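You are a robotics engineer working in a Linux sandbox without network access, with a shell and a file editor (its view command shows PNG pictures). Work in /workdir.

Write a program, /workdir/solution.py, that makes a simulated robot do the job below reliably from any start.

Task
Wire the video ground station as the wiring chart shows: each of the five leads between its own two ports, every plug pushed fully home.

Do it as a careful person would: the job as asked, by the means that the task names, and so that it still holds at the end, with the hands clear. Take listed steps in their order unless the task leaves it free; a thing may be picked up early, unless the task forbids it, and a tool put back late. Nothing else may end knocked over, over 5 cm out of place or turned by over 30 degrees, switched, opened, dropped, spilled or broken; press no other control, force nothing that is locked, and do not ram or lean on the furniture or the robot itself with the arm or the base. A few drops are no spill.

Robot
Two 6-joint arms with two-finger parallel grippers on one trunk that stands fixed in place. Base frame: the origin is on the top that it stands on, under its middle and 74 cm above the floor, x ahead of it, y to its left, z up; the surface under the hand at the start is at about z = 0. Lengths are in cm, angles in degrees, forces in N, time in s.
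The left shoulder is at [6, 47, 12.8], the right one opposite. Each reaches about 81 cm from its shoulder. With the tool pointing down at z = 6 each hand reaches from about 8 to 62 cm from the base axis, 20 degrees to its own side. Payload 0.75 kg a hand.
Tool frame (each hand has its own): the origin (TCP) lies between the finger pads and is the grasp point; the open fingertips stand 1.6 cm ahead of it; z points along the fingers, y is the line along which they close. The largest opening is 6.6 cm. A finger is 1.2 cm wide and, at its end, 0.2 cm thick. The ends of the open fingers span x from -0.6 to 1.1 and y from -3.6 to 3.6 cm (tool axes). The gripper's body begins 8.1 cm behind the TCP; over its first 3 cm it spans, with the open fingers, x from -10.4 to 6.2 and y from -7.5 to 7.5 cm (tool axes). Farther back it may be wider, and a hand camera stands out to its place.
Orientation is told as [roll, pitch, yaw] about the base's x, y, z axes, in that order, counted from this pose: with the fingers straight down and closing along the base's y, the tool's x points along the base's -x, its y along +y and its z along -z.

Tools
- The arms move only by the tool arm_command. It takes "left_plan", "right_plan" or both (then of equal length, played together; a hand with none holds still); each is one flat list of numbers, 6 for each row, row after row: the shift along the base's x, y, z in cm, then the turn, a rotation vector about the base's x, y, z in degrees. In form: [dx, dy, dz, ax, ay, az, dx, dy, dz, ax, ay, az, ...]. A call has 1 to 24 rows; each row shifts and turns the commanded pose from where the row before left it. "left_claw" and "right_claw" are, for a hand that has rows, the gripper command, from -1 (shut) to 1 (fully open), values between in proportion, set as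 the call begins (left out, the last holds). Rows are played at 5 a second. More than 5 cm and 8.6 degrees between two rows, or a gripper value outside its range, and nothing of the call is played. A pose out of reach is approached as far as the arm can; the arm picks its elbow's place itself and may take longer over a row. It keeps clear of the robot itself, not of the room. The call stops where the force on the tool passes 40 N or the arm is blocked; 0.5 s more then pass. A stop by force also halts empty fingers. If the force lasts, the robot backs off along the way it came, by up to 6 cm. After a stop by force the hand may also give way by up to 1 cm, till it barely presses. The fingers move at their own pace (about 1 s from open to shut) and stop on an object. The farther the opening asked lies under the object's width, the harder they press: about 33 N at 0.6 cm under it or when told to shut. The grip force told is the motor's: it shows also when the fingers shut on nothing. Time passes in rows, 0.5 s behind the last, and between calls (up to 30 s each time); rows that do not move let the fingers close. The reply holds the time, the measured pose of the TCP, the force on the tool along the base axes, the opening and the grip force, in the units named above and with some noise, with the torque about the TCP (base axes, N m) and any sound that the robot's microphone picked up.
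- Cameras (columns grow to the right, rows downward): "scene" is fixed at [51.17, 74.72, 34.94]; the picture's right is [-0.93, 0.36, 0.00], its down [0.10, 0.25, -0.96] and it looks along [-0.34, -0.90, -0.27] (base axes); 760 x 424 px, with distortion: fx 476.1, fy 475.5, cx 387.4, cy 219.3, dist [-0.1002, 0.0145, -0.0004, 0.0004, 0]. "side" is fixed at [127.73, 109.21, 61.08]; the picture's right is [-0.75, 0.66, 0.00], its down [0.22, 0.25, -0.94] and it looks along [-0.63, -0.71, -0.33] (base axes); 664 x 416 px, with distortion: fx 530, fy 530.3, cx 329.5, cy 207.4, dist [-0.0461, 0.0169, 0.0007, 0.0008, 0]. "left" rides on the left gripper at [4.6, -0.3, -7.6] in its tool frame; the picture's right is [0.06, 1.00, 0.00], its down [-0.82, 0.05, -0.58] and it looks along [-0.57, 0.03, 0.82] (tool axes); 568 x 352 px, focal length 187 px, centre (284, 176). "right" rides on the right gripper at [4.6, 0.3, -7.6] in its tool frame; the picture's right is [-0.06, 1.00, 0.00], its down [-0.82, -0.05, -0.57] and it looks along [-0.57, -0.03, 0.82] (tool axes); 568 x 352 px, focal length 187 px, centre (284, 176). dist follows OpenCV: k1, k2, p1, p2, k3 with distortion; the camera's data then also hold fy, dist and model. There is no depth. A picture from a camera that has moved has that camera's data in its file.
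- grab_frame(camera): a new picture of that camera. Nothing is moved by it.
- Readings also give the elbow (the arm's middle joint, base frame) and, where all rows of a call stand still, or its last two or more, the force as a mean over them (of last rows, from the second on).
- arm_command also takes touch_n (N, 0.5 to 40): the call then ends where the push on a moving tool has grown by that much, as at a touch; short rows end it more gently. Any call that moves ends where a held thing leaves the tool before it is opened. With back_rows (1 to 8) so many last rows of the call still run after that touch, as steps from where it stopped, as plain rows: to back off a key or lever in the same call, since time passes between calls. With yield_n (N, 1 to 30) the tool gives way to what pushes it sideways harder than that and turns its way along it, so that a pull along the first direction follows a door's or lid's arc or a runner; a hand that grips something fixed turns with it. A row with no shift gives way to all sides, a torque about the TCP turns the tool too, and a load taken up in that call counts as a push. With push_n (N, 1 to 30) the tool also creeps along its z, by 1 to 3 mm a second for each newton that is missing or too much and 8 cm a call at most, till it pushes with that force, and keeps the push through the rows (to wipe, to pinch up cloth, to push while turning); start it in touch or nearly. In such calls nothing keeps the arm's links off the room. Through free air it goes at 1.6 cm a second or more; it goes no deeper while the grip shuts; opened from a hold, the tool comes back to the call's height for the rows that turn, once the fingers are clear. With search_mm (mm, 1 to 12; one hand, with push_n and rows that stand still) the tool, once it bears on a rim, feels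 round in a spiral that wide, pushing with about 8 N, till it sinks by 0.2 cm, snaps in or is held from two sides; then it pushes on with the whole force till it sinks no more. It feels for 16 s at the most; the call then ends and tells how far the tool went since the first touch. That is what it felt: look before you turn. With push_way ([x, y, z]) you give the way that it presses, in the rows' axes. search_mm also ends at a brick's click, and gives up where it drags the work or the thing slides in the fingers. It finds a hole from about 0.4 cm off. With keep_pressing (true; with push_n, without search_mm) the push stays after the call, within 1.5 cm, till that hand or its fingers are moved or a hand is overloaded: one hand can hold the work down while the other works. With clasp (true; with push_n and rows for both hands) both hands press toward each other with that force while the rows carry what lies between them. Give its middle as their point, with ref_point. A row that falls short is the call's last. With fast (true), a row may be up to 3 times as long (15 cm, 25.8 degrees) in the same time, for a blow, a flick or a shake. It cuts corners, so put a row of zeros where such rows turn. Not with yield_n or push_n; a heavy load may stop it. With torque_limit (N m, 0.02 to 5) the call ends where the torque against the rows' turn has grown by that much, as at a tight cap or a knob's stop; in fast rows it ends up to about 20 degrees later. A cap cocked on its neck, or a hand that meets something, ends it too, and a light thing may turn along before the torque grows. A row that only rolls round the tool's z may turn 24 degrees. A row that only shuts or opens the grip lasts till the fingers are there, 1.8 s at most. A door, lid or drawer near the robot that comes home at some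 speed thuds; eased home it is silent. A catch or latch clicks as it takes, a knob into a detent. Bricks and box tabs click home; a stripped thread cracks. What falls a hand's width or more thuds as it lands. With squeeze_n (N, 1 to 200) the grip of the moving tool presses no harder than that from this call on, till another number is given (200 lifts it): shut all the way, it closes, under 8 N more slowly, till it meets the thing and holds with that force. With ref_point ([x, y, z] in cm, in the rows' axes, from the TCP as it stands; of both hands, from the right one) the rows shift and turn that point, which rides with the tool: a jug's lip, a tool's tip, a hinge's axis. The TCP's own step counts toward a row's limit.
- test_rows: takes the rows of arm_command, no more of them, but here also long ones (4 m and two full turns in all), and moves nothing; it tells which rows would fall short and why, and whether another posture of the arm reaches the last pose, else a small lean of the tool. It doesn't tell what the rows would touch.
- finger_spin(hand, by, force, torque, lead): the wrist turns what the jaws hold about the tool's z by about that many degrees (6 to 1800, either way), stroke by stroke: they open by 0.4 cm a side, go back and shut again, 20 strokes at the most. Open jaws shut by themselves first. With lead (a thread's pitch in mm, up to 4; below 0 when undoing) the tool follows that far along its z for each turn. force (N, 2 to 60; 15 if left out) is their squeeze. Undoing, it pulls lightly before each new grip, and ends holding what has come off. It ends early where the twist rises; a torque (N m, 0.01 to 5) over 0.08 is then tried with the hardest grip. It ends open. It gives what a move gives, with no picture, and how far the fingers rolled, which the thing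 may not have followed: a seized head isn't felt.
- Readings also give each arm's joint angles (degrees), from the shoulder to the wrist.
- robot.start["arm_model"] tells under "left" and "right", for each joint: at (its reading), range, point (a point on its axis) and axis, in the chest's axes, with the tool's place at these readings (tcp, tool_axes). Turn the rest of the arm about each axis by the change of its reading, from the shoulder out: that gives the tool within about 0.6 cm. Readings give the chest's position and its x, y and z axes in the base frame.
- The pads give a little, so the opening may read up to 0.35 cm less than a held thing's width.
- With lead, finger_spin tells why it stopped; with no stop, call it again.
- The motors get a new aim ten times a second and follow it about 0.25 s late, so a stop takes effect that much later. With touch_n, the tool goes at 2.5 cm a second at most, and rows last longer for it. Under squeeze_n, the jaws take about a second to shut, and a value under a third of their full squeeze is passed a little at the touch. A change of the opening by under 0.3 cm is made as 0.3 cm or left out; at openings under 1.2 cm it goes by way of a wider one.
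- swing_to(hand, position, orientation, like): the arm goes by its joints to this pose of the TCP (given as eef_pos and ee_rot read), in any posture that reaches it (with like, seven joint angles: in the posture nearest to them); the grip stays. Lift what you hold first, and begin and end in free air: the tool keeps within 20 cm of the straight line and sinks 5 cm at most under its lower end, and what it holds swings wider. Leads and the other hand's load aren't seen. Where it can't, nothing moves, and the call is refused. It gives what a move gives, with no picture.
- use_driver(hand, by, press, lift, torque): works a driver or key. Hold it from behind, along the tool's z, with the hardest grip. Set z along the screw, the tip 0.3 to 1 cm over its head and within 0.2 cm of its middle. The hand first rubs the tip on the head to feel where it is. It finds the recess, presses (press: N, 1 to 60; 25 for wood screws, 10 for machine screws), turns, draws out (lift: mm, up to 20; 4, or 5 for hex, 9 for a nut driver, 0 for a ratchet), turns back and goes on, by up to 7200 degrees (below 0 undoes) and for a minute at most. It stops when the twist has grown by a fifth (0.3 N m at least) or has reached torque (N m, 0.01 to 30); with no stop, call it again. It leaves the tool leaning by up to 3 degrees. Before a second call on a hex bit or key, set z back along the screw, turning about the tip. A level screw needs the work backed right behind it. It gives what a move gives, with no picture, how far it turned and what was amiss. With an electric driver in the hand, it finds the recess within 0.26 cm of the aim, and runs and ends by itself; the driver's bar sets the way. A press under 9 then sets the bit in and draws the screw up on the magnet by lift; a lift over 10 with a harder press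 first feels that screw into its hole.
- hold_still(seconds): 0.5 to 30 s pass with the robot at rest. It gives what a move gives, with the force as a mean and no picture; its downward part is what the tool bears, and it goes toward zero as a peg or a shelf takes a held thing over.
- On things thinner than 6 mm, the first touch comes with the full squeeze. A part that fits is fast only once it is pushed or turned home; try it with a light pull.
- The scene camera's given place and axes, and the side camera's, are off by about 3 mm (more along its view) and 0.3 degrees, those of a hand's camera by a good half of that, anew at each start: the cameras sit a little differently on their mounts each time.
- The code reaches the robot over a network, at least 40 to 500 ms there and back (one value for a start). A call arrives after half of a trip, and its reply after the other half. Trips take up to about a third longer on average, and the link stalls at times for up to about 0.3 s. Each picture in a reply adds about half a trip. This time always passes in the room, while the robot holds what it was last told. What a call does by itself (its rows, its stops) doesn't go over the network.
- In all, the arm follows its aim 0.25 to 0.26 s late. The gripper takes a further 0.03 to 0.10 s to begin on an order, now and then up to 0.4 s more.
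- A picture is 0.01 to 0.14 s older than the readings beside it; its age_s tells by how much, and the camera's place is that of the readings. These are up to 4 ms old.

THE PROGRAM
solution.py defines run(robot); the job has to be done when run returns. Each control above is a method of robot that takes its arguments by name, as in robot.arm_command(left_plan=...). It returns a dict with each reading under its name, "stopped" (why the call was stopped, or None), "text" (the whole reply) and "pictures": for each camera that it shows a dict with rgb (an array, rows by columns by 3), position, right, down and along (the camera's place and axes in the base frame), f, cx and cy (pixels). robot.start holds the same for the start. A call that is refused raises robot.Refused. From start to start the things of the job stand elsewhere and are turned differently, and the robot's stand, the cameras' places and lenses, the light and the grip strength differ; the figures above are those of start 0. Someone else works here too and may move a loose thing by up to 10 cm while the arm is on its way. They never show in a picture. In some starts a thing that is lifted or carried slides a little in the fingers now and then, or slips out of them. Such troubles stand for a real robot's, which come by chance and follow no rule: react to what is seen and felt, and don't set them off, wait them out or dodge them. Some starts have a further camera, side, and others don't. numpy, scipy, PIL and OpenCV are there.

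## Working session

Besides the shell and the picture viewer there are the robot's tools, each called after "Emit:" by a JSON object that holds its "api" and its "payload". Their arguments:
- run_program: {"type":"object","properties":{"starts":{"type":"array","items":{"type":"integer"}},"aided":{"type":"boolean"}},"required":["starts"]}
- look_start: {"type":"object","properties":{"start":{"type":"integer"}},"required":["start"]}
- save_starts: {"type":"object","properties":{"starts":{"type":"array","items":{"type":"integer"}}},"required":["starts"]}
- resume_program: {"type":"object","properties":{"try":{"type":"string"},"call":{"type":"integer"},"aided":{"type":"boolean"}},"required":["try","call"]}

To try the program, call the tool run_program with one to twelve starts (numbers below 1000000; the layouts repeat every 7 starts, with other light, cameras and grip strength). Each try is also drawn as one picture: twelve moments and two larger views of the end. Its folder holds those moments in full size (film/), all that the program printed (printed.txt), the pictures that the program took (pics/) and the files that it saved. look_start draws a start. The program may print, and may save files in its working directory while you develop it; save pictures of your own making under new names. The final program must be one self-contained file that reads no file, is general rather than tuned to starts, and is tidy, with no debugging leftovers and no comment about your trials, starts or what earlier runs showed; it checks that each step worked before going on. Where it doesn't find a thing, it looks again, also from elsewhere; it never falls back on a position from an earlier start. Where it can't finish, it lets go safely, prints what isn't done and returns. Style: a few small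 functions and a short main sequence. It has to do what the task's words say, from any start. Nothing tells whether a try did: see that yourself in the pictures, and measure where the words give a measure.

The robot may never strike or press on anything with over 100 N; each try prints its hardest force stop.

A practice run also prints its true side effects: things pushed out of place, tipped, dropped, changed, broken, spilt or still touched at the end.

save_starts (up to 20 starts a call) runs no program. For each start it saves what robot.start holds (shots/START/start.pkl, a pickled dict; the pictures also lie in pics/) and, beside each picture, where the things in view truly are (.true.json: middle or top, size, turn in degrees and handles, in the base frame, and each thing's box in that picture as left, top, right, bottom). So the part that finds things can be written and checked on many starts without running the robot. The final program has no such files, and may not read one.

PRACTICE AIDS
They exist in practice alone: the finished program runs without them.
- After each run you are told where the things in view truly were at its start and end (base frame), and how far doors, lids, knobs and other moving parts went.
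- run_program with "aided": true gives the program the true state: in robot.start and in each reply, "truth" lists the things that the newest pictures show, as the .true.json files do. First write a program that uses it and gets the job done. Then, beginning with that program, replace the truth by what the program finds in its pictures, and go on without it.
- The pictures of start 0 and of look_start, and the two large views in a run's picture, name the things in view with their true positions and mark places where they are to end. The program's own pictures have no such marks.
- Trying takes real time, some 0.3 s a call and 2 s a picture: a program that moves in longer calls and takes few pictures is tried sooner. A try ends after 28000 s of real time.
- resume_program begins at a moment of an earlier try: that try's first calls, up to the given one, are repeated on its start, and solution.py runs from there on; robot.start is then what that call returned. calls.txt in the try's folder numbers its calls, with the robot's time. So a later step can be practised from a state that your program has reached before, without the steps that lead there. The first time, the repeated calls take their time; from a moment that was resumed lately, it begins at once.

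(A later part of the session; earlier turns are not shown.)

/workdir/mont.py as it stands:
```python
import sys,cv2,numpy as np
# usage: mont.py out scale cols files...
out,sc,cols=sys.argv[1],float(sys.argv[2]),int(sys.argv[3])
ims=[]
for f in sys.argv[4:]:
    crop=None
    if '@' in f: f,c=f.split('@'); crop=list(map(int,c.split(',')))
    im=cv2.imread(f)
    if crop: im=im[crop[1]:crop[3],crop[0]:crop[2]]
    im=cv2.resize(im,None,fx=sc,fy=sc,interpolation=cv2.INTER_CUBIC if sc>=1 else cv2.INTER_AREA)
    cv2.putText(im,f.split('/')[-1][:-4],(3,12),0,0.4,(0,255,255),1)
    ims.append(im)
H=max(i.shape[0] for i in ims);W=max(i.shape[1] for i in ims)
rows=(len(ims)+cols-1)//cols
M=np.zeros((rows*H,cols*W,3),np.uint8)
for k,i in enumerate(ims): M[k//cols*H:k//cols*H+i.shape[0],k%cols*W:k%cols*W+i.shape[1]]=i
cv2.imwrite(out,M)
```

```bash
cd /workdir && for s in 2 4 6; do echo == $s; grep -E "^(votes|port|plug|held|grip|STROKE|after|h 0 |h -0)" runs/005_start$s/notes.txt | cut -c1-150 | sed 's/tilt.*//' ; done
```

```text
== 2
votes 26.24 6.55
port [12.01  3.38  3.6 ]
plug est [19.02 30.68  0.66] hd 117.0 TRUE [19.1, 30.7, 0.6] yaw 118.0 
plug est [21.97 25.18  0.66] hd 118.0 TRUE [22.1, 25.2, 0.6] yaw 118.0 
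h 0 err [-0.01  0.02 -0.02  0.18  0.09 -0.11]
h -0.20 err [ 0.08 -0.1  -0.09 -0.09 -0.1   0.01]
held 0.49 est [22.03 25.12  0.67] hd 118.2 TRUE [22.1, 25.2, 0.7] yaw 118.0 
grip [-0.08 -0.06 -0.07  0.06  0.03 -0.14]
STROKE err [0.43 0.02 0.1  0.15 0.06 0.2 ]
STROKE err [ 0.46  0.05 -0.03 -0.05 -0.14 -0.03]
STROKE err [ 0.54  0.09  0.03 -0.05 -0.15 -0.04]
STROKE err [ 0.44  0.    0.   -0.04 -0.16 -0.05]
STROKE err [ 0.51 -0.02  0.06  0.05  0.11  0.08]
after est [13.9  22.88  3.6 ] hd 90.0 TRUE [14.4, 23.0, 3.5] yaw 92.0 
plug est [19.01  9.66  0.67] hd 100.3 TRUE [19.1, 9.7, 0.6] yaw 100.0 
h 0 err [-0.06  0.02 -0.04 -0.02 -0.06  0.03]
h -0.20 err [-0.05 -0.01 -0.11  0.03 -0.06  0.02]
held 0.61 est [19.07  9.68  0.67] hd 101.3 TRUE [19.1, 9.7, 0.7] yaw 101.0 
grip [-0.01 -0.07 -0.12 -0.35  0.33 -0.8 ]
STROKE err [ 0.53  0.18 -0.67  1.25  0.52 -0.02]
STROKE err [ 0.46 -0.09 -0.06 -0.05 -0.12  0.23]
STROKE err [ 0.5   0.08  0.05 -0.43  0.28 -0.23]
STROKE err [ 0.55  0.04 -0.01  0.17 -0.18  0.16]
STROKE err [ 0.4   0.    0.01  0.1  -0.04  0.1 ]
after est [13.71 14.48  3.6 ] hd 90.0 TRUE [14.3, 14.5, 3.5] yaw 90.0 
votes 18.07 5.02
port [12.01  3.36  3.6 ]
plug est [20.5   1.94  0.55] hd 101.0 TRUE [20.5, 2.0, 0.5] yaw 101.0 
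plug est [21.71 -4.17  0.55] hd 101.3 TRUE [21.7, -4.1, 0.5] yaw 101.0 
h 0 err [-0.11 -0.01 -0.   -0.2   0.32 -0.15]
h -0.20 err [ 0.14  0.2  -0.08  0.57 -0.39  0.3 ]
held 0.39 est [21.75 -4.09  0.56] hd 101.1 TRUE [21.7, -4.1, 0.5] yaw 101.0 
grip [-0.2   0.1   0.   -0.28 -0.2   0.66]
STROKE err [ 0.51 -0.25 -0.81 -0.7   1.05 -0.12]
STROKE err [ 0.47 -0.09 -0.19 -0.56 -0.09  0.28]
STROKE err [ 0.51  0.15  0.08  0.24  0.08 -0.06]
STROKE err [ 0.44 -0.02 -0.05  0.   -0.08 -0.02]
STROKE err [ 0.52 -0.05  0.08  0.04 -0.09 -0.04]
after est [13.96 -7.74  3.6 ] hd 90.0 TRUE [16.1, -8.1, 0.5] yaw 87.0 
plug est [ 22.05 -25.61   0.6 ] hd 98.8 TRUE [22.1, -25.6, 0.6] yaw 99.0 
plug est [ 26.34 -31.16   0.6 ] hd 107.4 TRUE [26.4, -31.1, 0.6] yaw 107.0 
h 0 err [-0.01  0.08  0.04 -0.05 -0.41  0.03]
h -0.20 err [-0.07  0.02 -0.22  0.08 -0.28  0.27]
held 0.59 est [ 22.12 -25.71   0.61] hd 99.3 TRUE [22.2, -25.7, 0.6] yaw 99.0 
grip [-0.01  0.11 -0.25 -0.26  0.57 -0.46]
STROKE err [ 0.33 -0.08 -0.1  -0.44  0.48 -0.11]
STROKE err [ 0.54  0.02  0.01 -0.05  0.03  0.11]
STROKE err [ 0.51 -0.05 -0.   -0.08  0.05  0.09]
STROKE err [ 0.48  0.01  0.    0.02 -0.34  0.07]
STROKE err [ 0.49  0.06 -0.05  0.13 -0.11 -0.25]
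after est [ 13.95 -23.94   3.6 ] hd 90.0 TRUE [14.4, -23.9, 3.4] yaw 90.0 
== 4
votes 12.56 4.29
port [11.95  3.36  3.54]
plug est [16.79 25.26  0.66] hd 80.9 TRUE [16.9, 25.3, 0.6] yaw 81.0 
h 0 err [ 0.05 -0.1   0.28 -0.14  0.15  0.86]
h -0.20 err [ 0.04 -0.1   0.26 -0.38 -0.04  1.03]
held 0.46 est [16.79 25.34  0.67] hd 80.7 TRUE [16.9, 25.4, 0.6] yaw 82.0 
grip [ 0.07 -0.11  0.35  0.31  0.39  0.65]
STROKE err [ 0.5   0.11 -0.16  0.28  0.38 -0.09]
STROKE err [ 0.43 -0.06 -0.08  0.21 -0.09 -0.31]
STROKE err [ 0.54  0.01  0.08 -0.23 -0.23  0.06]
STROKE err [ 0.45 -0.02 -0.19 -0.15 -0.13  0.01]
STROKE err [ 0.54 -0.05  0.08  0.3   0.17  0.31]
after est [13.88 22.85  3.54] hd 89.9 TRUE [16.9, 25.4, 0.6] yaw 82.0 
plug est [25.19  6.91  0.67] hd 112.2 TRUE [25.2, 6.9, 0.6] yaw 112.0 
plug est [22.86 12.66  0.67] hd 112.1 TRUE [22.9, 12.7, 0.6] yaw 112.0 
h 0 err [-0.02  0.03  0.23 -0.09  0.2   0.11]
h -0.20 err [-0.01  0.03  0.22 -0.21  0.36  0.2 ]
held 0.58 est [23.03 12.5   0.67] hd 113.3 TRUE [23.0, 12.5, 0.6] yaw 113.0 
grip [ 0.14  0.19  0.18 -0.21  0.61 -0.35]
STROKE err [ 0.42  0.09 -0.26  0.    0.11  0.25]
STROKE err [ 0.61 -0.12  0.05 -0.13 -0.06  0.23]
STROKE err [ 0.49  0.1   0.02 -0.05  0.09 -0.41]
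STROKE err [ 0.51 -0.01  0.01 -0.11 -0.09 -0.05]
STROKE err [ 0.43  0.07 -0.09  0.06  0.01  0.35]
after est [13.67 14.45  3.54] hd 89.9 TRUE [14.3, 14.5, 3.5] yaw 91.0 
votes 14.55 4.94
port [12.01  3.37  3.6 ]
plug est [20.93 -0.33  0.55] hd 120.7 TRUE [21.0, -0.3, 0.5] yaw 121.0 
plug est [24.1  -5.67  0.55] hd 120.8 TRUE [24.1, -5.6, 0.5] yaw 121.0 
h 0 err [-0.05  0.06  0.09  0.16 -0.03  0.06]
h -0.20 err [-0.04  0.07  0.08  0.02  0.05 -0.39]
held 0.31 est [24.26 -5.89  0.56] hd 122.0 TRUE [24.3, -5.9, 0.5] yaw 122.0 
grip [ 0.    0.16  0.09 -0.9   0.1  -1.57]
STROKE err [ 0.53 -0.01 -0.54 -0.64  0.63  0.14]
STROKE err [ 0.37 -0.02 -0.11 -0.31  0.27  0.14]
STROKE err [ 0.44 -0.07  0.01 -0.05  0.11 -0.05]
STROKE err [ 0.53  0.08  0.03  0.31 -0.2  -0.14]
STROKE err [ 0.62  0.14  0.32  0.23 -0.2   0.  ]
after est [13.96 -7.73  3.6 ] hd 90.0 TRUE [14.6, -7.9, 3.4] yaw 86.0 
plug est [ 17.6  -27.37   0.6 ] hd 78.2 TRUE [17.7, -27.3, 0.6] yaw 78.0 
plug est [ 18.93 -21.28   0.6 ] hd 77.5 TRUE [18.9, -21.3, 0.6] yaw 78.0 
h 0 err [ 0.04 -0.03  0.05 -0.07  0.06  0.13]
h -0.20 err [ 0.06 -0.04  0.04  0.17 -0.15 -0.64]
held 0.72 est [ 18.88 -21.67   0.61] hd 78.8 TRUE [18.9, -21.6, 0.6] yaw 79.0 
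grip [-0.02  0.15  0.05 -0.52  0.13 -0.95]
STROKE err [ 0.52  0.04 -0.17 -0.58  0.55  0.01]
STROKE err [ 0.45 -0.02 -0.07  0.07 -0.02  0.1 ]
STROKE err [ 0.44  0.08  0.04  0.14 -0.09  0.14]
STROKE err [ 0.43 -0.07  0.07  0.11 -0.06  0.15]
STROKE err [ 0.56 -0.06  0.11 -0.09 -0.14 -0.19]
after est [ 13.96 -23.93   3.6 ] hd 90.0 TRUE [16.1, -24.4, 0.6] yaw 95.0 
== 6
votes 11.36 4.05
port [12.01  8.36  3.6 ]
plug est [22.02 21.27  0.67] hd 80.3 TRUE [22.2, 21.3, 0.6] yaw 80.0 
plug est [23.05 27.53  0.66] hd 80.2 TRUE [23.2, 27.4, 0.6] yaw 80.0 
h 0 err [ 0.04 -0.1   0.17 -0.35  0.09  0.06]
h -0.20 err [ 0.05 -0.1   0.17 -0.46  0.04  0.34]
held 0.33 est [22.12 21.37  0.67] hd 80.3 TRUE [22.2, 21.4, 0.7] yaw 80.0 
grip [-0.05 -0.02  0.21  0.32 -0.14  0.65]
STROKE err [ 0.35  0.03 -0.2   0.63  0.67  0.33]
STROKE err [ 0.61  0.03 -0.02  0.05  0.02 -0.43]
STROKE err [ 0.34 -0.04  0.01 -0.21 -0.15  0.28]
STROKE err [ 0.57 -0.06  0.04  0.04  0.05 -0.15]
STROKE err [ 0.52 -0.01  0.01  0.03  0.05 -0.17]
after est [13.9  22.86  3.6 ] hd 90.0 TRUE [14.4, 22.9, 3.5] yaw 91.0 
plug est [20.08 10.2   0.67] hd 66.5 TRUE [20.1, 10.2, 0.6] yaw 66.0 
plug est [22.26 15.91  0.67] hd 66.7 TRUE [22.3, 15.9, 0.6] yaw 67.0 
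h 0 err [-0.05  0.05  0.15  0.12  0.14  0.13]
h -0.20 err [-0.05  0.05  0.15  0.15  0.15  0.13]
held 0.36 est [22.34 16.    0.67] hd 67.7 TRUE [22.4, 16.0, 0.7] yaw 68.0 
grip [ 0.06 -0.04  0.13 -0.54  0.11 -0.75]
STROKE err [ 0.49  0.27 -0.35  0.35  0.57  0.11]
STROKE err [ 0.53  0.07  0.02 -0.1   0.17 -0.16]
STROKE err [ 0.42 -0.09  0.03  0.18 -0.24 -0.09]
STROKE err [ 0.58  0.06 -0.07 -0.28  0.03 -0.02]
STROKE err [0.41 0.11 0.05 0.21 0.14 0.12]
after est [13.7  14.46  3.6 ] hd 90.0 TRUE [14.3, 14.5, 3.5] yaw 90.0 
votes 15.58 4.00
port [12.01  3.36  3.6 ]
plug est [16.85 -3.09  0.55] hd 90.5 TRUE [16.9, -3.1, 0.5] yaw 91.0 
h 0 err [ 0.07  0.04  0.01  0.14 -0.01 -0.13]
h -0.20 err [ 0.07  0.05  0.01  0.18  0.01 -0.18]
held 0.18 est [16.94 -3.23  0.56] hd 92.1 TRUE [16.9, -3.2, 0.5] yaw 91.0 
grip [-0.08  0.1   0.05 -0.77  0.29 -1.39]
STROKE err [ 0.56 -0.27 -0.62 -0.81  0.5   0.32]
STROKE err [ 0.5   0.09  0.    0.11 -0.18 -0.17]
STROKE err [ 0.61  0.03  0.04  0.2  -0.19 -0.  ]
STROKE err [ 0.49 -0.05  0.13 -0.12  0.14 -0.08]
STROKE err [0.61 0.03 0.16 0.11 0.01 0.  ]
after est [13.96 -7.74  3.6 ] hd 90.0 TRUE [15.6, -7.0, 0.5] yaw 108.0 
plug est [ 19.75 -29.72   0.6 ] hd 95.7 TRUE [19.8, -29.7, 0.6] yaw 96.0 
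plug est [ 19.06 -23.57   0.6 ] hd 92.9 TRUE [19.1, -23.5, 0.6] yaw 93.0 
h 0 err [-0.1  -0.   -0.   -0.04 -0.    0.07]
h -0.20 err [-0.1  -0.02 -0.06 -0.06  0.09 -0.22]
held 0.68 est [ 19.15 -23.83   0.61] hd 94.4 TRUE [19.2, -23.8, 0.6] yaw 94.0 
grip [ 0.06  0.07 -0.11 -0.73  0.57 -1.55]
STROKE err [ 0.56 -0.03  0.01 -0.03  0.16 -0.11]
STROKE err [ 0.37  0.   -0.04 -0.03 -0.07  0.16]
STROKE err [ 0.48 -0.03 -0.02 -0.05 -0.06  0.15]
STROKE err [ 0.53 -0.    0.01 -0.06 -0.04  0.15]
STROKE err [ 0.34 -0.02  0.1   0.23 -0.01 -0.22]
after est [ 13.95 -23.94   3.6 ] hd 90.0 TRUE [14.4, -24.0, 3.4] yaw 88.0 
```

```bash
cd /workdir && ls runs/005_start2/pics | grep png | tr '\n' ' '; rm -f v/a.png; python mont.py v/a.png 2.2 3 $(for n in 031 039 051 071 073 075; do echo runs/005_start2/pics/${n}_left.png@160,40,420,230; done); grep -h -i -E "sound|click|snap|heard" runs/005_start*/notes.txt | head; grep -h "^  #" runs/005_start*/notes.txt | grep "\['" | cut -c1-260 | head -20
```

```text
000_left.png 000_right.png 000_scene.png 000_side.png 005_left.png 008_left.png 010_left.png 012_left.png 015_left.png 017_left.png 020_left.png 023_left.png 026_left.png 028_left.png 030_left.png 032_left.png 035_left.png 037_left.png 039_left.png 042_left.png 044_left.png 046_left.png 049_left.png 051_left.png 054_left.png 056_left.png 059_left.png 061_left.png 063_left.png 066_left.png 068_left.png 070_left.png 073_left.png 075_left.png 077_left.png 080_left.png 082_left.png 084_left.png 087_left.png 089_left.png 093_left.png 096_left.png 098_left.png 101_left.png 103_left.png 105_left.png 108_left.png 110_left.png 112_left.png 115_left.png 117_left.png 119_left.png 122_left.png 124_left.png 126_left.png 129_left.png 131_left.png 133_left.png 135_left.png 138_left.png 140_left.png 142_left.png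 145_left.png 147_left.png 149_left.png 151_left.png 154_left.png 156_left.png 158_left.png 160_left.png 165_right.png 167_right.png 169_right.png 172_right.png 174_right.png 176_right.png 179_right.png 182_right.png 184_right.png 186_right.png 188_right.png 191_right.png 193_right.png 195_right.png 197_right.png 199_right.png 201_right.png 204_right.png 206_right.png 208_right.png 210_right.png 213_right.png 215_right.png 217_right.png 219_right.png 221_right.png 223_right.png 226_right.png 228_right.png 230_right.png 232_right.png 234_right.png 236_right.png 239_right.png 241_right.png 243_right.png 246_right.png 249_right.png 252_right.png 254_right.png 256_right.png 258_right.png 260_right.png 262_right.png 264_right.png 266_right.png 269_right.png 271_right.png 273_right.png 275_right.png 277_right.png 279_right.png 282_right.png 284_right.png 286_right.png 288_right.png 290_right.png 292_right.png 294_right.png 297_right.png 299_right.png 301_right.png 303_right.png 305_right.png 307_right.png 309_right.png   #30 t=45 l 2x [0. 0. 0. 0. 0. 0.] p=[16.34, 24.48, 2.19] r=[4.2, -30.6, 173.2] F=[0.6, -1.0, -0.5] o=2.3 ['stops so far: 1, the hardest at 49 N', 'stopped in row 1 (left hand): the force on the tool passed its limit at 49 N (the readings are from after the '
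  #32 t=47 l 3x [0. 0. 5. 0. 0. 0.] p=[16.21, 24.72, 6.53] r=[3.1, -31.4, 174.1] F=[-0.5, -0.7, -3.5] o=2.3 ['stops so far: 1, the hardest at 49 N']
  #34 t=50 l 4x [ 2.2  -2.73 -1.39 -0.62  0.11  8.21] p=[18.75, 21.9, 6.05] r=[4.4, -30.3, -178.6] F=[0.9, -1.0, 2.9] o=2.3 ['stops so far: 1, the hardest at 49 N']
  #36 t=52 l 1x [-2.15  0.11 -0.75  0.68  1.44  0.31] p=[16.66, 22.11, 5.02] r=[3.2, -32.2, -177.4] F=[2.2, -2.2, -0.2] o=2.3 ['stops so far: 1, the hardest at 49 N']
  #38 t=54 l 4x [-1.53 -0.13  0.28 -0.13 -0.41 -0.39] p=[15.1, 22.06, 5.09] r=[2.9, -32.2, -177.6] F=[4.6, -4.2, -2.5] o=2.3 ['stops so far: 1, the hardest at 49 N']
  #40 t=57 l 8x [-0.01 -0.1   0.18 -0.28 -0.38  0.09] p=[15.0, 21.87, 5.2] r=[3.0, -31.8, -177.8] F=[4.6, -4.3, -1.7] o=2.3 ['stops so far: 1, the hardest at 49 N']
  #42 t=60 l 8x [ 0.07  0.08  0.08 -0.21  0.09  0.31] p=[15.12, 21.96, 5.3] r=[3.5, -31.7, -177.7] F=[3.8, -3.9, -1.5] o=2.3 ['stops so far: 1, the hardest at 49 N']
  #44 t=64 l 7x [-0.03 -0.02 -0.09  0.23  0.23 -0.06] p=[15.05, 21.94, 5.12] r=[3.4, -31.7, -177.7] F=[4.3, -4.1, -1.6] o=2.3 ['stops so far: 1, the hardest at 49 N']
  #46 t=67 l 8x [ 0.05  0.01  0.18  0.15  0.13 -0.01] p=[15.12, 21.91, 5.35] r=[2.9, -32.1, -177.2] F=[4.2, -4.3, -1.1] o=2.3 ['stops so far: 1, the hardest at 49 N']
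  #48 t=69 l 4x [-0.3  0.   0.   0.   0.   0. ] p=[14.8, 21.84, 5.3] r=[2.9, -32.1, -177.1] F=[3.7, -4.8, -1.3] o=2.3 ['stops so far: 1, the hardest at 49 N']
  #50 t=72 l 4x [-0.3  0.   0.   0.   0.   0. ] p=[14.48, 21.9, 5.35] r=[2.9, -32.1, -177.1] F=[4.9, -4.3, -1.8] o=2.3 ['stops so far: 1, the hardest at 49 N']
  #52 t=74 l 4x [-0.3  0.   0.   0.   0.   0. ] p=[14.19, 21.96, 5.38] r=[2.9, -32.1, -177.1] F=[3.9, -4.6, -0.9] o=2.3 ['stops so far: 1, the hardest at 49 N']
  #54 t=76 l 4x [-0.3  0.   0.   0.   0.   0. ] p=[13.83, 21.87, 5.38] r=[2.9, -32.1, -177.1] F=[4.0, -3.0, -1.8] o=2.3 ['stops so far: 1, the hardest at 49 N']
  #56 t=79 l 4x [-0.3  0.   0.   0.   0.   0. ] p=[13.59, 21.84, 5.39] r=[3.0, -32.0, -177.2] F=[4.1, -3.9, -0.9] o=2.3 ['stops so far: 1, the hardest at 49 N']
  #58 t=81 l 4x [-0.3  0.   0.   0.   0.   0. ] p=[13.36, 21.83, 5.45] r=[3.0, -32.0, -177.1] F=[4.9, -5.1, -1.4] o=2.3 ['stops so far: 1, the hardest at 49 N']
  #60 t=84 l 4x [-0.3  0.   0.   0.   0.   0. ] p=[13.36, 21.83, 5.46] r=[3.2, -31.6, -177.0] F=[7.2, -3.9, -1.2] o=2.34 ['stops so far: 1, the hardest at 49 N']
  #62 t=86 l 4x [-0.3  0.   0.   0.   0.   0. ] p=[13.35, 21.86, 5.48] r=[3.6, -31.2, -176.9] F=[9.7, -4.4, -2.3] o=2.3 ['stops so far: 1, the hardest at 49 N']
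  #64 t=89 l 4x [-0.3  0.   0.   0.   0.   0. ] p=[13.35, 21.88, 5.49] r=[3.9, -30.9, -176.9] F=[11.1, -5.1, 0.1] o=2.3 ['stops so far: 1, the hardest at 49 N']
  #66 t=91 l 4x [-0.3  0.   0.   0.   0.   0. ] p=[13.36, 21.88, 5.49] r=[4.0, -30.7, -176.7] F=[13.5, -4.0, 0.2] o=2.3 ['stops so far: 1, the hardest at 49 N']
  #68 t=94 l 4x [-0.3  0.   0.   0.   0.   0. ] p=[13.36, 21.88, 5.5] r=[4.1, -30.4, -176.5] F=[16.1, -3.3, -2.8] o=2.3 ['stops so far: 1, the hardest at 49 N'][ WARN:0@0.013] global loadsave.cpp:275 findDecoder imread_('runs/005_start2/pics/031_left.png'): can't open/read file: check file path/integrity
Traceback (most recent call last):
  File "/workdir/mont.py", line 9, in <module>
    if crop: im=im[crop[1]:crop[3],crop[0]:crop[2]]
                ~~^^^^^^^^^^^^^^^^^^^^^^^^^^^^^^^^^
TypeError: 'NoneType' object is not subscriptable
```

View /workdir/v/a.png

```text
The path /workdir/v/a.png does not exist. Please provide a valid path.
```

View /workdir/runs/005_start2/film.png

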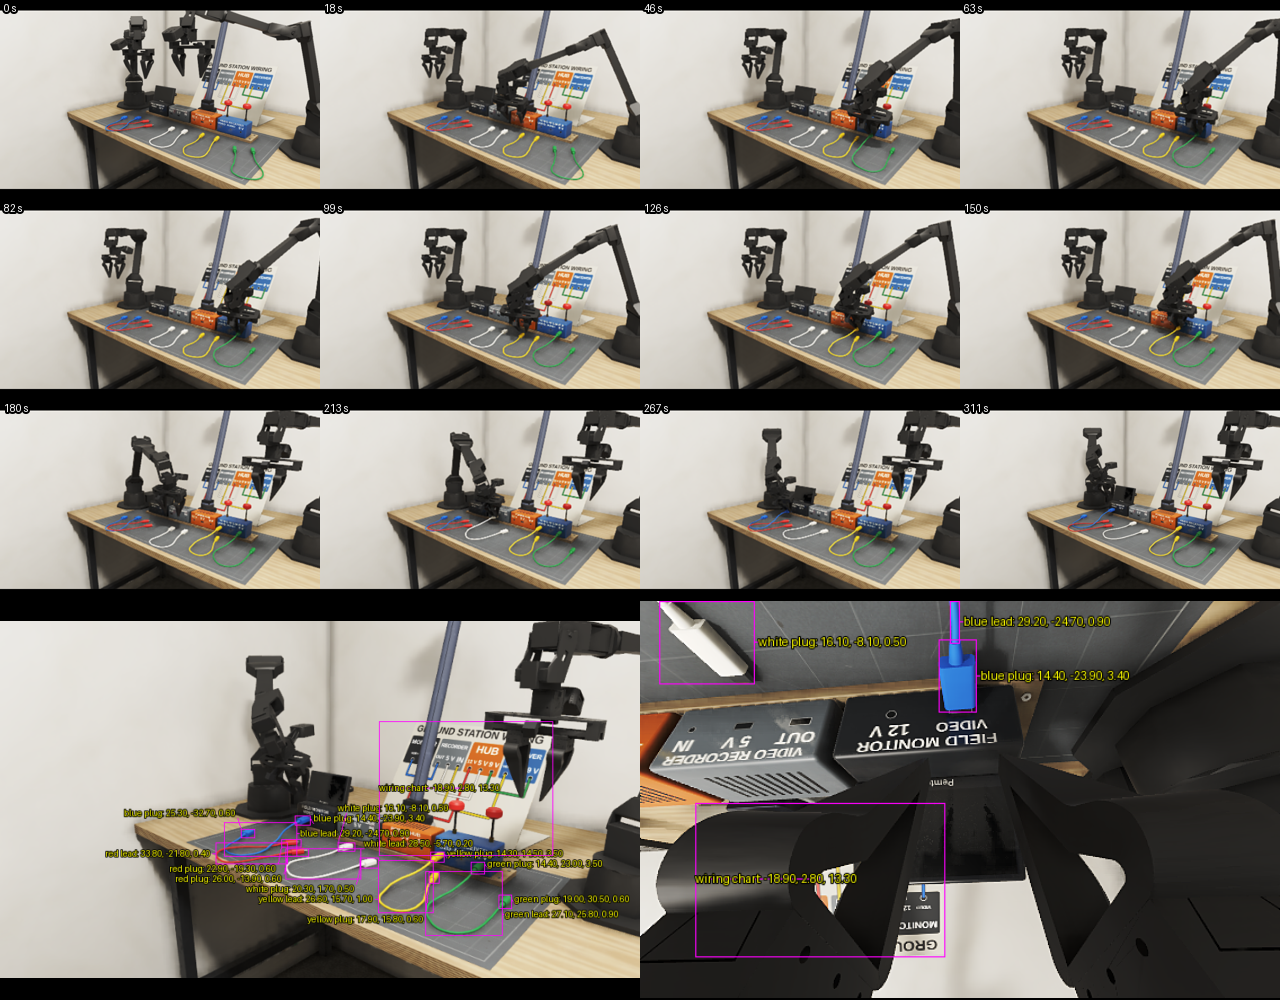

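```bash
cd /workdir && cat > pic.py <<'EOF'
import pickle,glob,sys,re
def picmap(run):
    L=pickle.load(open(run+'/log.pkl','rb'))
    fs=[f for f in sorted(glob.glob(run+'/pics/*.png'),key=lambda f:int(f.split('/')[-1].split('_')[0])) if not f.split('/')[-1].startswith('000')]
    ns=[i+1 for i,l in enumerate(L) if l[0]=='grab_frame']
    return dict(zip(ns,fs))
if __name__=='__main__':
    # pic.py run scale cols crop|- n...
    import subprocess,os
    run,sc,cols,crop=sys.argv[1:5]; m=picmap('runs/'+run)
    if os.path.exists('v/a.png'): os.remove('v/a.png')
    subprocess.run(['python','mont.py','v/a.png',sc,cols]+[m[int(n)]+('' if crop=='-' else '@'+crop) for n in sys.argv[5:]])
EOF
python - <<'EOF'
import re
for s in (2,4,6):
    L=open(f'/workdir/runs/005_start{s}/notes.txt').read().split('\n'); print('start',s); row=[]
    for l in L:
        if l.startswith('  #'): F=re.search(r'F=\[(.*?)\]',l).group(1); n=l.split()[0]
        if l.startswith('PUSH'):
            e=[float(x) for x in re.findall(r'-?\d+\.\d*',l)]; row.append(f"{e[0]:.2f}({e[1]:.2f},{e[2]:.2f})/{float(F.split(',')[0]):.0f}")
        if l.startswith('after'): print('  ',n,' '.join(row),l[l.index('TRUE'):]); row=[]
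EOF
python pic.py 005_start2 2.2 3 160,40,420,230 31 39 51 71 73 75
```

```text
start 2
   #74 0.16(-0.02,-0.02)/4 -0.04(-0.09,0.08)/4 -0.17(-0.02,-0.01)/6 -0.22(-0.02,-0.01)/7 -0.31(-0.02,-0.01)/8 -0.37(-0.02,-0.01)/10 -0.48(-0.02,-0.01)/10 -0.52(-0.02,-0.01)/13 -0.56(-0.02,-0.01)/15 -0.60(-0.03,-0.01)/17 -0.62(-0.03,-0.02)/19 -0.63(-0.03,-0.02)/22 TRUE [14.4, 23.0, 3.5] yaw 92.0 tilt 93 z [2.7, 4.2]
   #136 0.12(0.04,-0.04)/3 -0.18(-0.03,0.01)/3 -0.22(-0.03,0.01)/5 -0.30(-0.03,0.01)/6 -0.36(-0.03,0.01)/8 -0.40(-0.03,0.01)/8 -0.47(-0.03,0.01)/10 -0.77(-0.04,0.01)/10 -0.81(-0.04,0.00)/10 -0.83(-0.04,0.00)/12 -0.83(-0.04,0.00)/15 -0.83(-0.05,0.00)/16 TRUE [14.3, 14.5, 3.5] yaw 90.0 tilt 92 z [2.8, 4.2]
   #211 0.21(-0.05,0.09)/6 0.01(-0.12,0.06)/5 -0.00(-0.12,0.05)/6 -0.00(-0.11,0.05)/6 -0.02(-0.10,0.05)/8 -0.04(-0.07,0.05)/9 -0.15(-0.02,0.06)/9 -0.16(-0.02,0.06)/11 -0.17(-0.01,0.06)/11 -0.20(0.00,0.06)/14 -0.21(0.01,0.06)/13 -0.22(0.01,0.06)/15 TRUE [16.1, -8.1, 0.5] yaw 87.0 tilt 90 z [-0.1, 1.1]
   #273 0.20(-0.04,0.01)/5 -0.01(-0.03,0.04)/6 -0.11(-0.02,0.03)/6 -0.16(-0.01,0.03)/8 -0.25(-0.02,0.03)/10 -0.28(-0.01,0.03)/12 -0.38(-0.01,0.03)/12 -0.42(-0.01,0.03)/15 -0.48(-0.01,0.02)/18 -0.49(-0.00,0.02)/20 -0.51(0.00,0.02)/21 -0.53(0.01,0.02)/24 TRUE [14.4, -23.9, 3.4] yaw 90.0 tilt 94 z [2.7, 4.2]
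start 4
   #74 0.21(-0.11,0.02)/4 -0.08(-0.04,0.06)/5 -0.37(-0.00,0.09)/4 -0.71(-0.08,0.11)/4 -0.98(-0.13,0.10)/4 -1.18(-0.13,0.15)/5 -1.18(-0.14,0.15)/7 -1.18(-0.13,0.14)/10 -1.17(-0.13,0.14)/11 -1.17(-0.14,0.14)/14 -1.17(-0.15,0.14)/16 -1.16(-0.14,0.13)/18 TRUE [16.9, 25.4, 0.6] yaw 82.0 tilt 90 z [0.0, 1.3]
   #136 0.12(0.06,-0.08)/4 -0.07(0.04,-0.03)/5 -0.22(-0.00,0.06)/5 -0.28(-0.00,0.06)/6 -0.32(-0.00,0.06)/8 -0.36(-0.00,0.05)/9 -0.43(-0.00,0.05)/10 -0.75(-0.00,0.06)/9 -0.79(-0.01,0.06)/11 -0.80(-0.01,0.06)/13 -0.80(-0.01,0.06)/16 -0.80(-0.02,0.05)/16 TRUE [14.3, 14.5, 3.5] yaw 91.0 tilt 91 z [2.8, 4.2]
   #211 0.27(0.05,0.13)/3 0.06(0.10,0.12)/4 -0.00(0.09,0.04)/5 -0.08(0.01,0.04)/6 -0.12(-0.01,0.04)/7 -0.16(-0.01,0.04)/8 -0.22(-0.04,0.05)/8 -0.23(-0.05,0.05)/9 -0.25(-0.06,0.04)/10 -0.25(-0.06,0.04)/12 -0.26(-0.06,0.04)/13 -0.27(-0.06,0.05)/14 TRUE [14.6, -7.9, 3.4] yaw 86.0 tilt 94 z [2.7, 4.2]
   #273 0.26(-0.01,-0.03)/4 0.02(-0.03,-0.01)/5 -0.21(0.02,0.01)/5 -0.27(0.01,0.01)/5 -0.34(0.02,0.00)/9 -0.35(0.02,0.00)/12 -0.35(0.01,0.01)/12 -0.36(0.02,0.02)/15 -0.36(0.02,0.03)/18 -0.37(0.02,0.03)/20 -0.37(0.02,0.03)/21 -0.40(0.02,0.04)/24 TRUE [16.1, -24.4, 0.6] yaw 95.0 tilt 90 z [0.0, 1.2]
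start 6
   #74 0.18(0.05,0.04)/4 -0.15(0.12,0.01)/4 -0.12(0.03,-0.10)/6 -0.25(0.03,-0.10)/7 -0.27(0.03,-0.10)/8 -0.39(0.03,-0.11)/10 -0.39(0.03,-0.11)/13 -0.56(0.02,-0.11)/14 -0.60(0.02,-0.11)/15 -0.63(0.02,-0.11)/18 -0.66(0.02,-0.11)/20 -0.67(0.01,-0.11)/22 TRUE [14.4, 22.9, 3.5] yaw 91.0 tilt 93 z [2.7, 4.2]
   #136 0.19(0.02,0.01)/4 -0.09(-0.02,-0.01)/4 -0.17(-0.04,0.03)/6 -0.32(-0.00,-0.04)/6 -0.40(-0.00,-0.03)/7 -0.44(-0.01,-0.03)/9 -0.49(-0.00,-0.03)/10 -0.81(-0.01,-0.03)/9 -0.85(-0.01,-0.04)/11 -0.85(-0.02,-0.04)/13 -0.85(-0.02,-0.04)/15 -0.85(-0.03,-0.04)/16 TRUE [14.3, 14.5, 3.5] yaw 90.0 tilt 92 z [2.8, 4.3]
   #211 0.22(-0.07,-0.05)/3 -0.09(-0.09,-0.14)/4 -0.10(-0.06,-0.15)/5 -0.12(-0.10,-0.18)/6 -0.12(-0.10,-0.20)/7 -0.14(-0.16,-0.24)/7 -0.14(-0.16,-0.25)/10 -0.13(-0.18,-0.25)/11 -0.13(-0.19,-0.26)/12 -0.13(-0.19,-0.26)/12 -0.12(-0.20,-0.26)/14 -0.12(-0.20,-0.27)/15 TRUE [15.6, -7.0, 0.5] yaw 108.0 tilt 90 z [-0.1, 1.1]
   #273 0.18(0.06,0.06)/5 -0.05(0.04,0.01)/6 -0.13(0.04,0.00)/7 -0.19(0.04,0.01)/8 -0.23(0.04,0.02)/10 -0.27(0.03,0.01)/12 -0.39(0.02,0.01)/13 -0.42(0.02,0.01)/15 -0.44(0.02,0.01)/17 -0.47(0.01,0.00)/20 -0.49(0.02,-0.00)/21 -0.51(0.02,-0.00)/23 TRUE [14.4, -24.0, 3.4] yaw 88.0 tilt 94 z [2.7, 4.2]
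```

View /workdir/v/a.png

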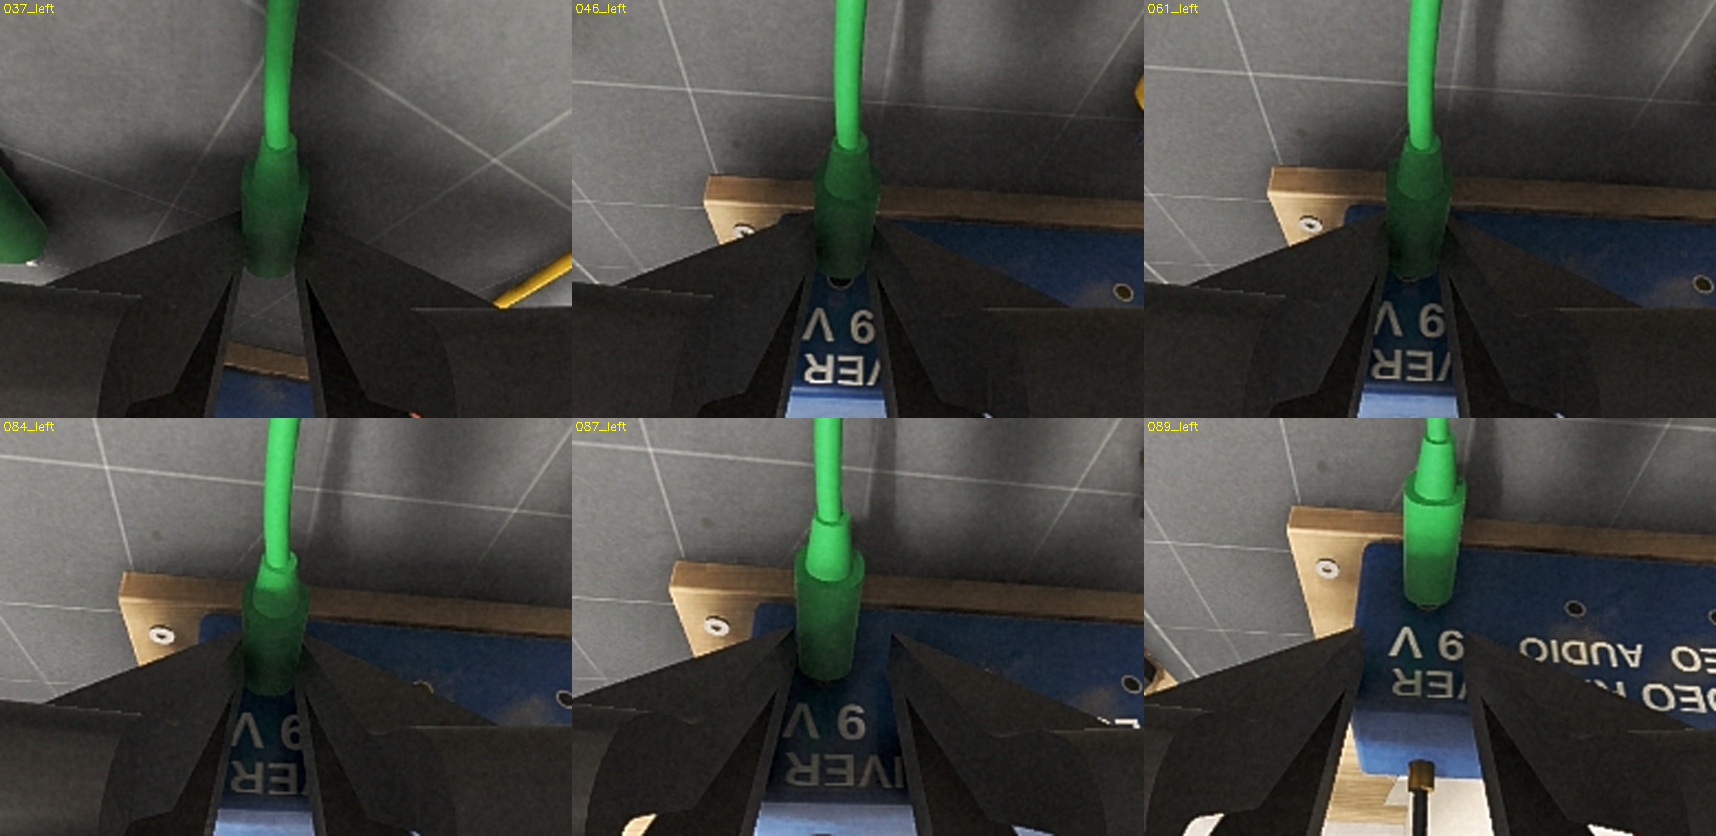

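```bash
cd /workdir && grep -v -E "^(look|inhand|cand)" runs/005_start4/notes.txt | sed -n 14,30p | cut -c1-200; python - <<'EOF'
import pickle
L=pickle.load(open('/workdir/runs/005_start4/log.pkl','rb'))
print(L[29][2]['text'])
EOF
grep -E "^PUSH" runs/005_start4/notes.txt | sed -n 13,48p;  python pic.py 005_start4 1 3 - 21 29 31
```

```text
  #17 t=32 l 2x [0. 0. 0. 0. 0. 0.] p=[23.68, 24.01, 10.57] r=[3.0, -18.8, 179.6] F=[3.2, -2.5, 0.0] o=2.59 
  #18 t=34 l 4x [-7.35  0.83 -4.7   0.46 12.92 -7.12] p=[16.61, 24.97, 6.42] r=[4.0, -30.6, 172.3] F=[1.2, 0.2, 3.2] o=2.59 
refit 0.77 est [16.8  25.24  0.67] hd 81.3 TRUE [16.9, 25.3, 0.6] yaw 81.0 tilt 90 z [0.0, 1.3]
h 4 err [ 0.36  0.46  4.46 -0.19 -0.34 -0.18]
  #20 t=36 l 2x [-0.36 -0.47 -2.86  0.19  0.34  0.18] p=[16.2, 24.58, 3.67] r=[4.2, -31.0, 172.4] F=[1.1, 0.3, 2.7] o=2.59 
refit 0.74 est [16.8  25.24  0.67] hd 81.0 TRUE [16.9, 25.3, 0.6] yaw 81.0 tilt 90 z [0.0, 1.3]
h 1.60 err [-0.09  0.04  1.71 -0.43  0.11 -0.06]
  #22 t=38 l 1x [ 0.09 -0.05 -1.11  0.43 -0.11  0.06] p=[16.28, 24.53, 2.54] r=[3.9, -31.1, 172.6] F=[1.2, 0.2, 2.5] o=2.59 
h 0.60 err [-0.02  0.02  0.56 -0.02  0.35 -0.17]
  #24 t=40 l 1x [ 0.01 -0.02 -0.26  0.02 -0.35  0.17] p=[16.32, 24.45, 2.24] r=[3.6, -30.7, 173.2] F=[1.4, -0.5, 2.4] o=2.59 
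h 0.30 err [ 0.06 -0.08  0.39  0.54  0.14 -0.03]
  #26 t=41 l 1x [-0.06  0.09 -0.39 -0.54 -0.14  0.03] p=[16.35, 24.42, 2.18] r=[3.9, -30.8, 173.7] F=[4.9, 0.3, 22.3] o=2.66 
h 0 err [ 0.05 -0.1   0.28 -0.14  0.15  0.86]
  #28 t=43 l 1x [-0.05  0.1  -0.48  0.14 -0.15 -0.86] p=[16.35, 24.41, 2.17] r=[4.1, -30.7, 173.8] F=[4.9, 1.7, 35.9] o=2.66 
h -0.20 err [ 0.04 -0.1   0.26 -0.38 -0.04  1.03]
  #30 t=45 l 2x [0. 0. 0. 0. 0. 0.] p=[16.34, 24.48, 2.19] r=[4.2, -30.6, 173.2] F=[0.6, -1.0, -0.5] o=2.3 ['stops so far: 1, the hardest at 49 N', 'stopped in row 1 (left hand): the force on the tool
held 0.46 est [16.79 25.34  0.67] hd 80.7 TRUE [16.9, 25.4, 0.6] yaw 82.0 tilt 90 z [0.0, 1.3]
t: 45.1
left_eef_pos: [16.34, 24.48, 2.19]
left_ee_rot: [4.2, -30.6, 173.2]
left_contact_force: [0.6, -1.0, -0.5]
left_mean force: [4.95, 3.79, 36.78]
left_torque: [-0.01, 0.01, 0.01]
left_opening: 2.3
left_grasp_force: 0.0
left_joint angles: [47.2, 8.3, 0.0, 129.7, 25.0, 65.7, -153.7]
left_elbow: [12.9, 39.49, 41.61]
right_eef_pos: [27.94, -35.99, 21.63]
right_ee_rot: [0.6, -0.8, 179.8]
right_contact_force: [1.1, 1.1, 0.6]
right_mean force: [0.52, 1.02, 1.17]
right_torque: [-0.01, 0.04, 0.01]
right_opening: 6.59
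right_grasp_force: 0.1
right_joint angles: [26.8, -20.8, 0.0, 113.4, -0.2, 88.3, -153.1]
right_elbow: [1.51, -49.31, 43.01]
left joints allow a turn about the tool's z of: [20.0, -320.0]
chest position: [-0.0, -0.01, 12.79]
chest axes: [[1.0, 0.0, 0.0], [0.0, 1.0, 0.0], [0.0, 0.0, 1.0]]
stops so far: 1, the hardest at 49 N
stopped in row 1 (left hand): the force on the tool passed its limit at 49 N (the readings are from after the stop); the commanded pose is now the measured one
PUSH err [ 0.12  0.06 -0.08  0.04 -0.02  0.28]
PUSH err [-0.07  0.04 -0.03 -0.01 -0.1   0.45]
PUSH err [-0.22 -0.    0.06 -0.14 -0.23  0.65]
PUSH err [-0.28 -0.    0.06 -0.11 -0.35  1.02]
PUSH err [-0.32 -0.    0.06 -0.07 -0.43  1.14]
PUSH err [-0.36 -0.    0.05 -0.28 -0.7   1.36]
PUSH err [-0.43 -0.    0.05 -0.36 -0.88  1.68]
PUSH err [-0.75 -0.    0.06 -0.43 -0.88  1.66]
PUSH err [-0.79 -0.01  0.06 -0.37 -1.04  2.06]
PUSH err [-0.8  -0.01  0.06 -0.58 -1.32  2.29]
PUSH err [-0.8  -0.01  0.06 -0.71 -1.56  2.52]
PUSH err [-0.8  -0.02  0.05 -0.99 -1.84  2.85]
PUSH err [ 0.27  0.05  0.13 -0.07 -0.07 -0.06]
PUSH err [ 0.06  0.1   0.12 -0.09 -0.   -0.04]
PUSH err [-0.    0.09  0.04 -0.09 -0.09 -0.3 ]
PUSH err [-0.08  0.01  0.04 -0.03 -0.3  -0.71]
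PUSH err [-0.12 -0.01  0.04 -0.06 -0.34 -0.97]
PUSH err [-0.16 -0.01  0.04 -0.03 -0.49 -1.27]
PUSH err [-0.22 -0.04  0.05  0.02 -0.62 -1.62]
PUSH err [-0.23 -0.05  0.05  0.03 -0.73 -1.87]
PUSH err [-0.25 -0.06  0.04  0.09 -0.96 -2.21]
PUSH err [-0.25 -0.06  0.04  0.19 -1.1  -2.53]
PUSH err [-0.26 -0.06  0.04  0.25 -1.29 -2.85]
PUSH err [-0.27 -0.06  0.05  0.28 -1.42 -3.19]
PUSH err [ 0.26 -0.01 -0.03 -0.09 -0.14 -0.16]
PUSH err [ 0.02 -0.03 -0.01 -0.11 -0.15 -0.16]
PUSH err [-0.21  0.02  0.01  0.03 -0.36 -0.33]
PUSH err [-0.27  0.01  0.01  0.08 -0.44 -0.53]
PUSH err [-0.34  0.02  0.    0.22 -0.53 -0.88]
PUSH err [-0.35  0.02  0.    0.32 -0.74 -1.05]
PUSH err [-0.35  0.01  0.01  0.32 -1.   -1.51]
PUSH err [-0.36  0.02  0.02  0.41 -1.28 -1.83]
PUSH err [-0.36  0.02  0.03  0.54 -1.61 -2.09]
PUSH err [-0.37  0.02  0.03  0.66 -1.94 -2.41]
PUSH err [-0.37  0.02  0.03  0.76 -2.23 -2.68]
PUSH err [-0.4   0.02  0.04  0.55 -2.51 -3.46]
```

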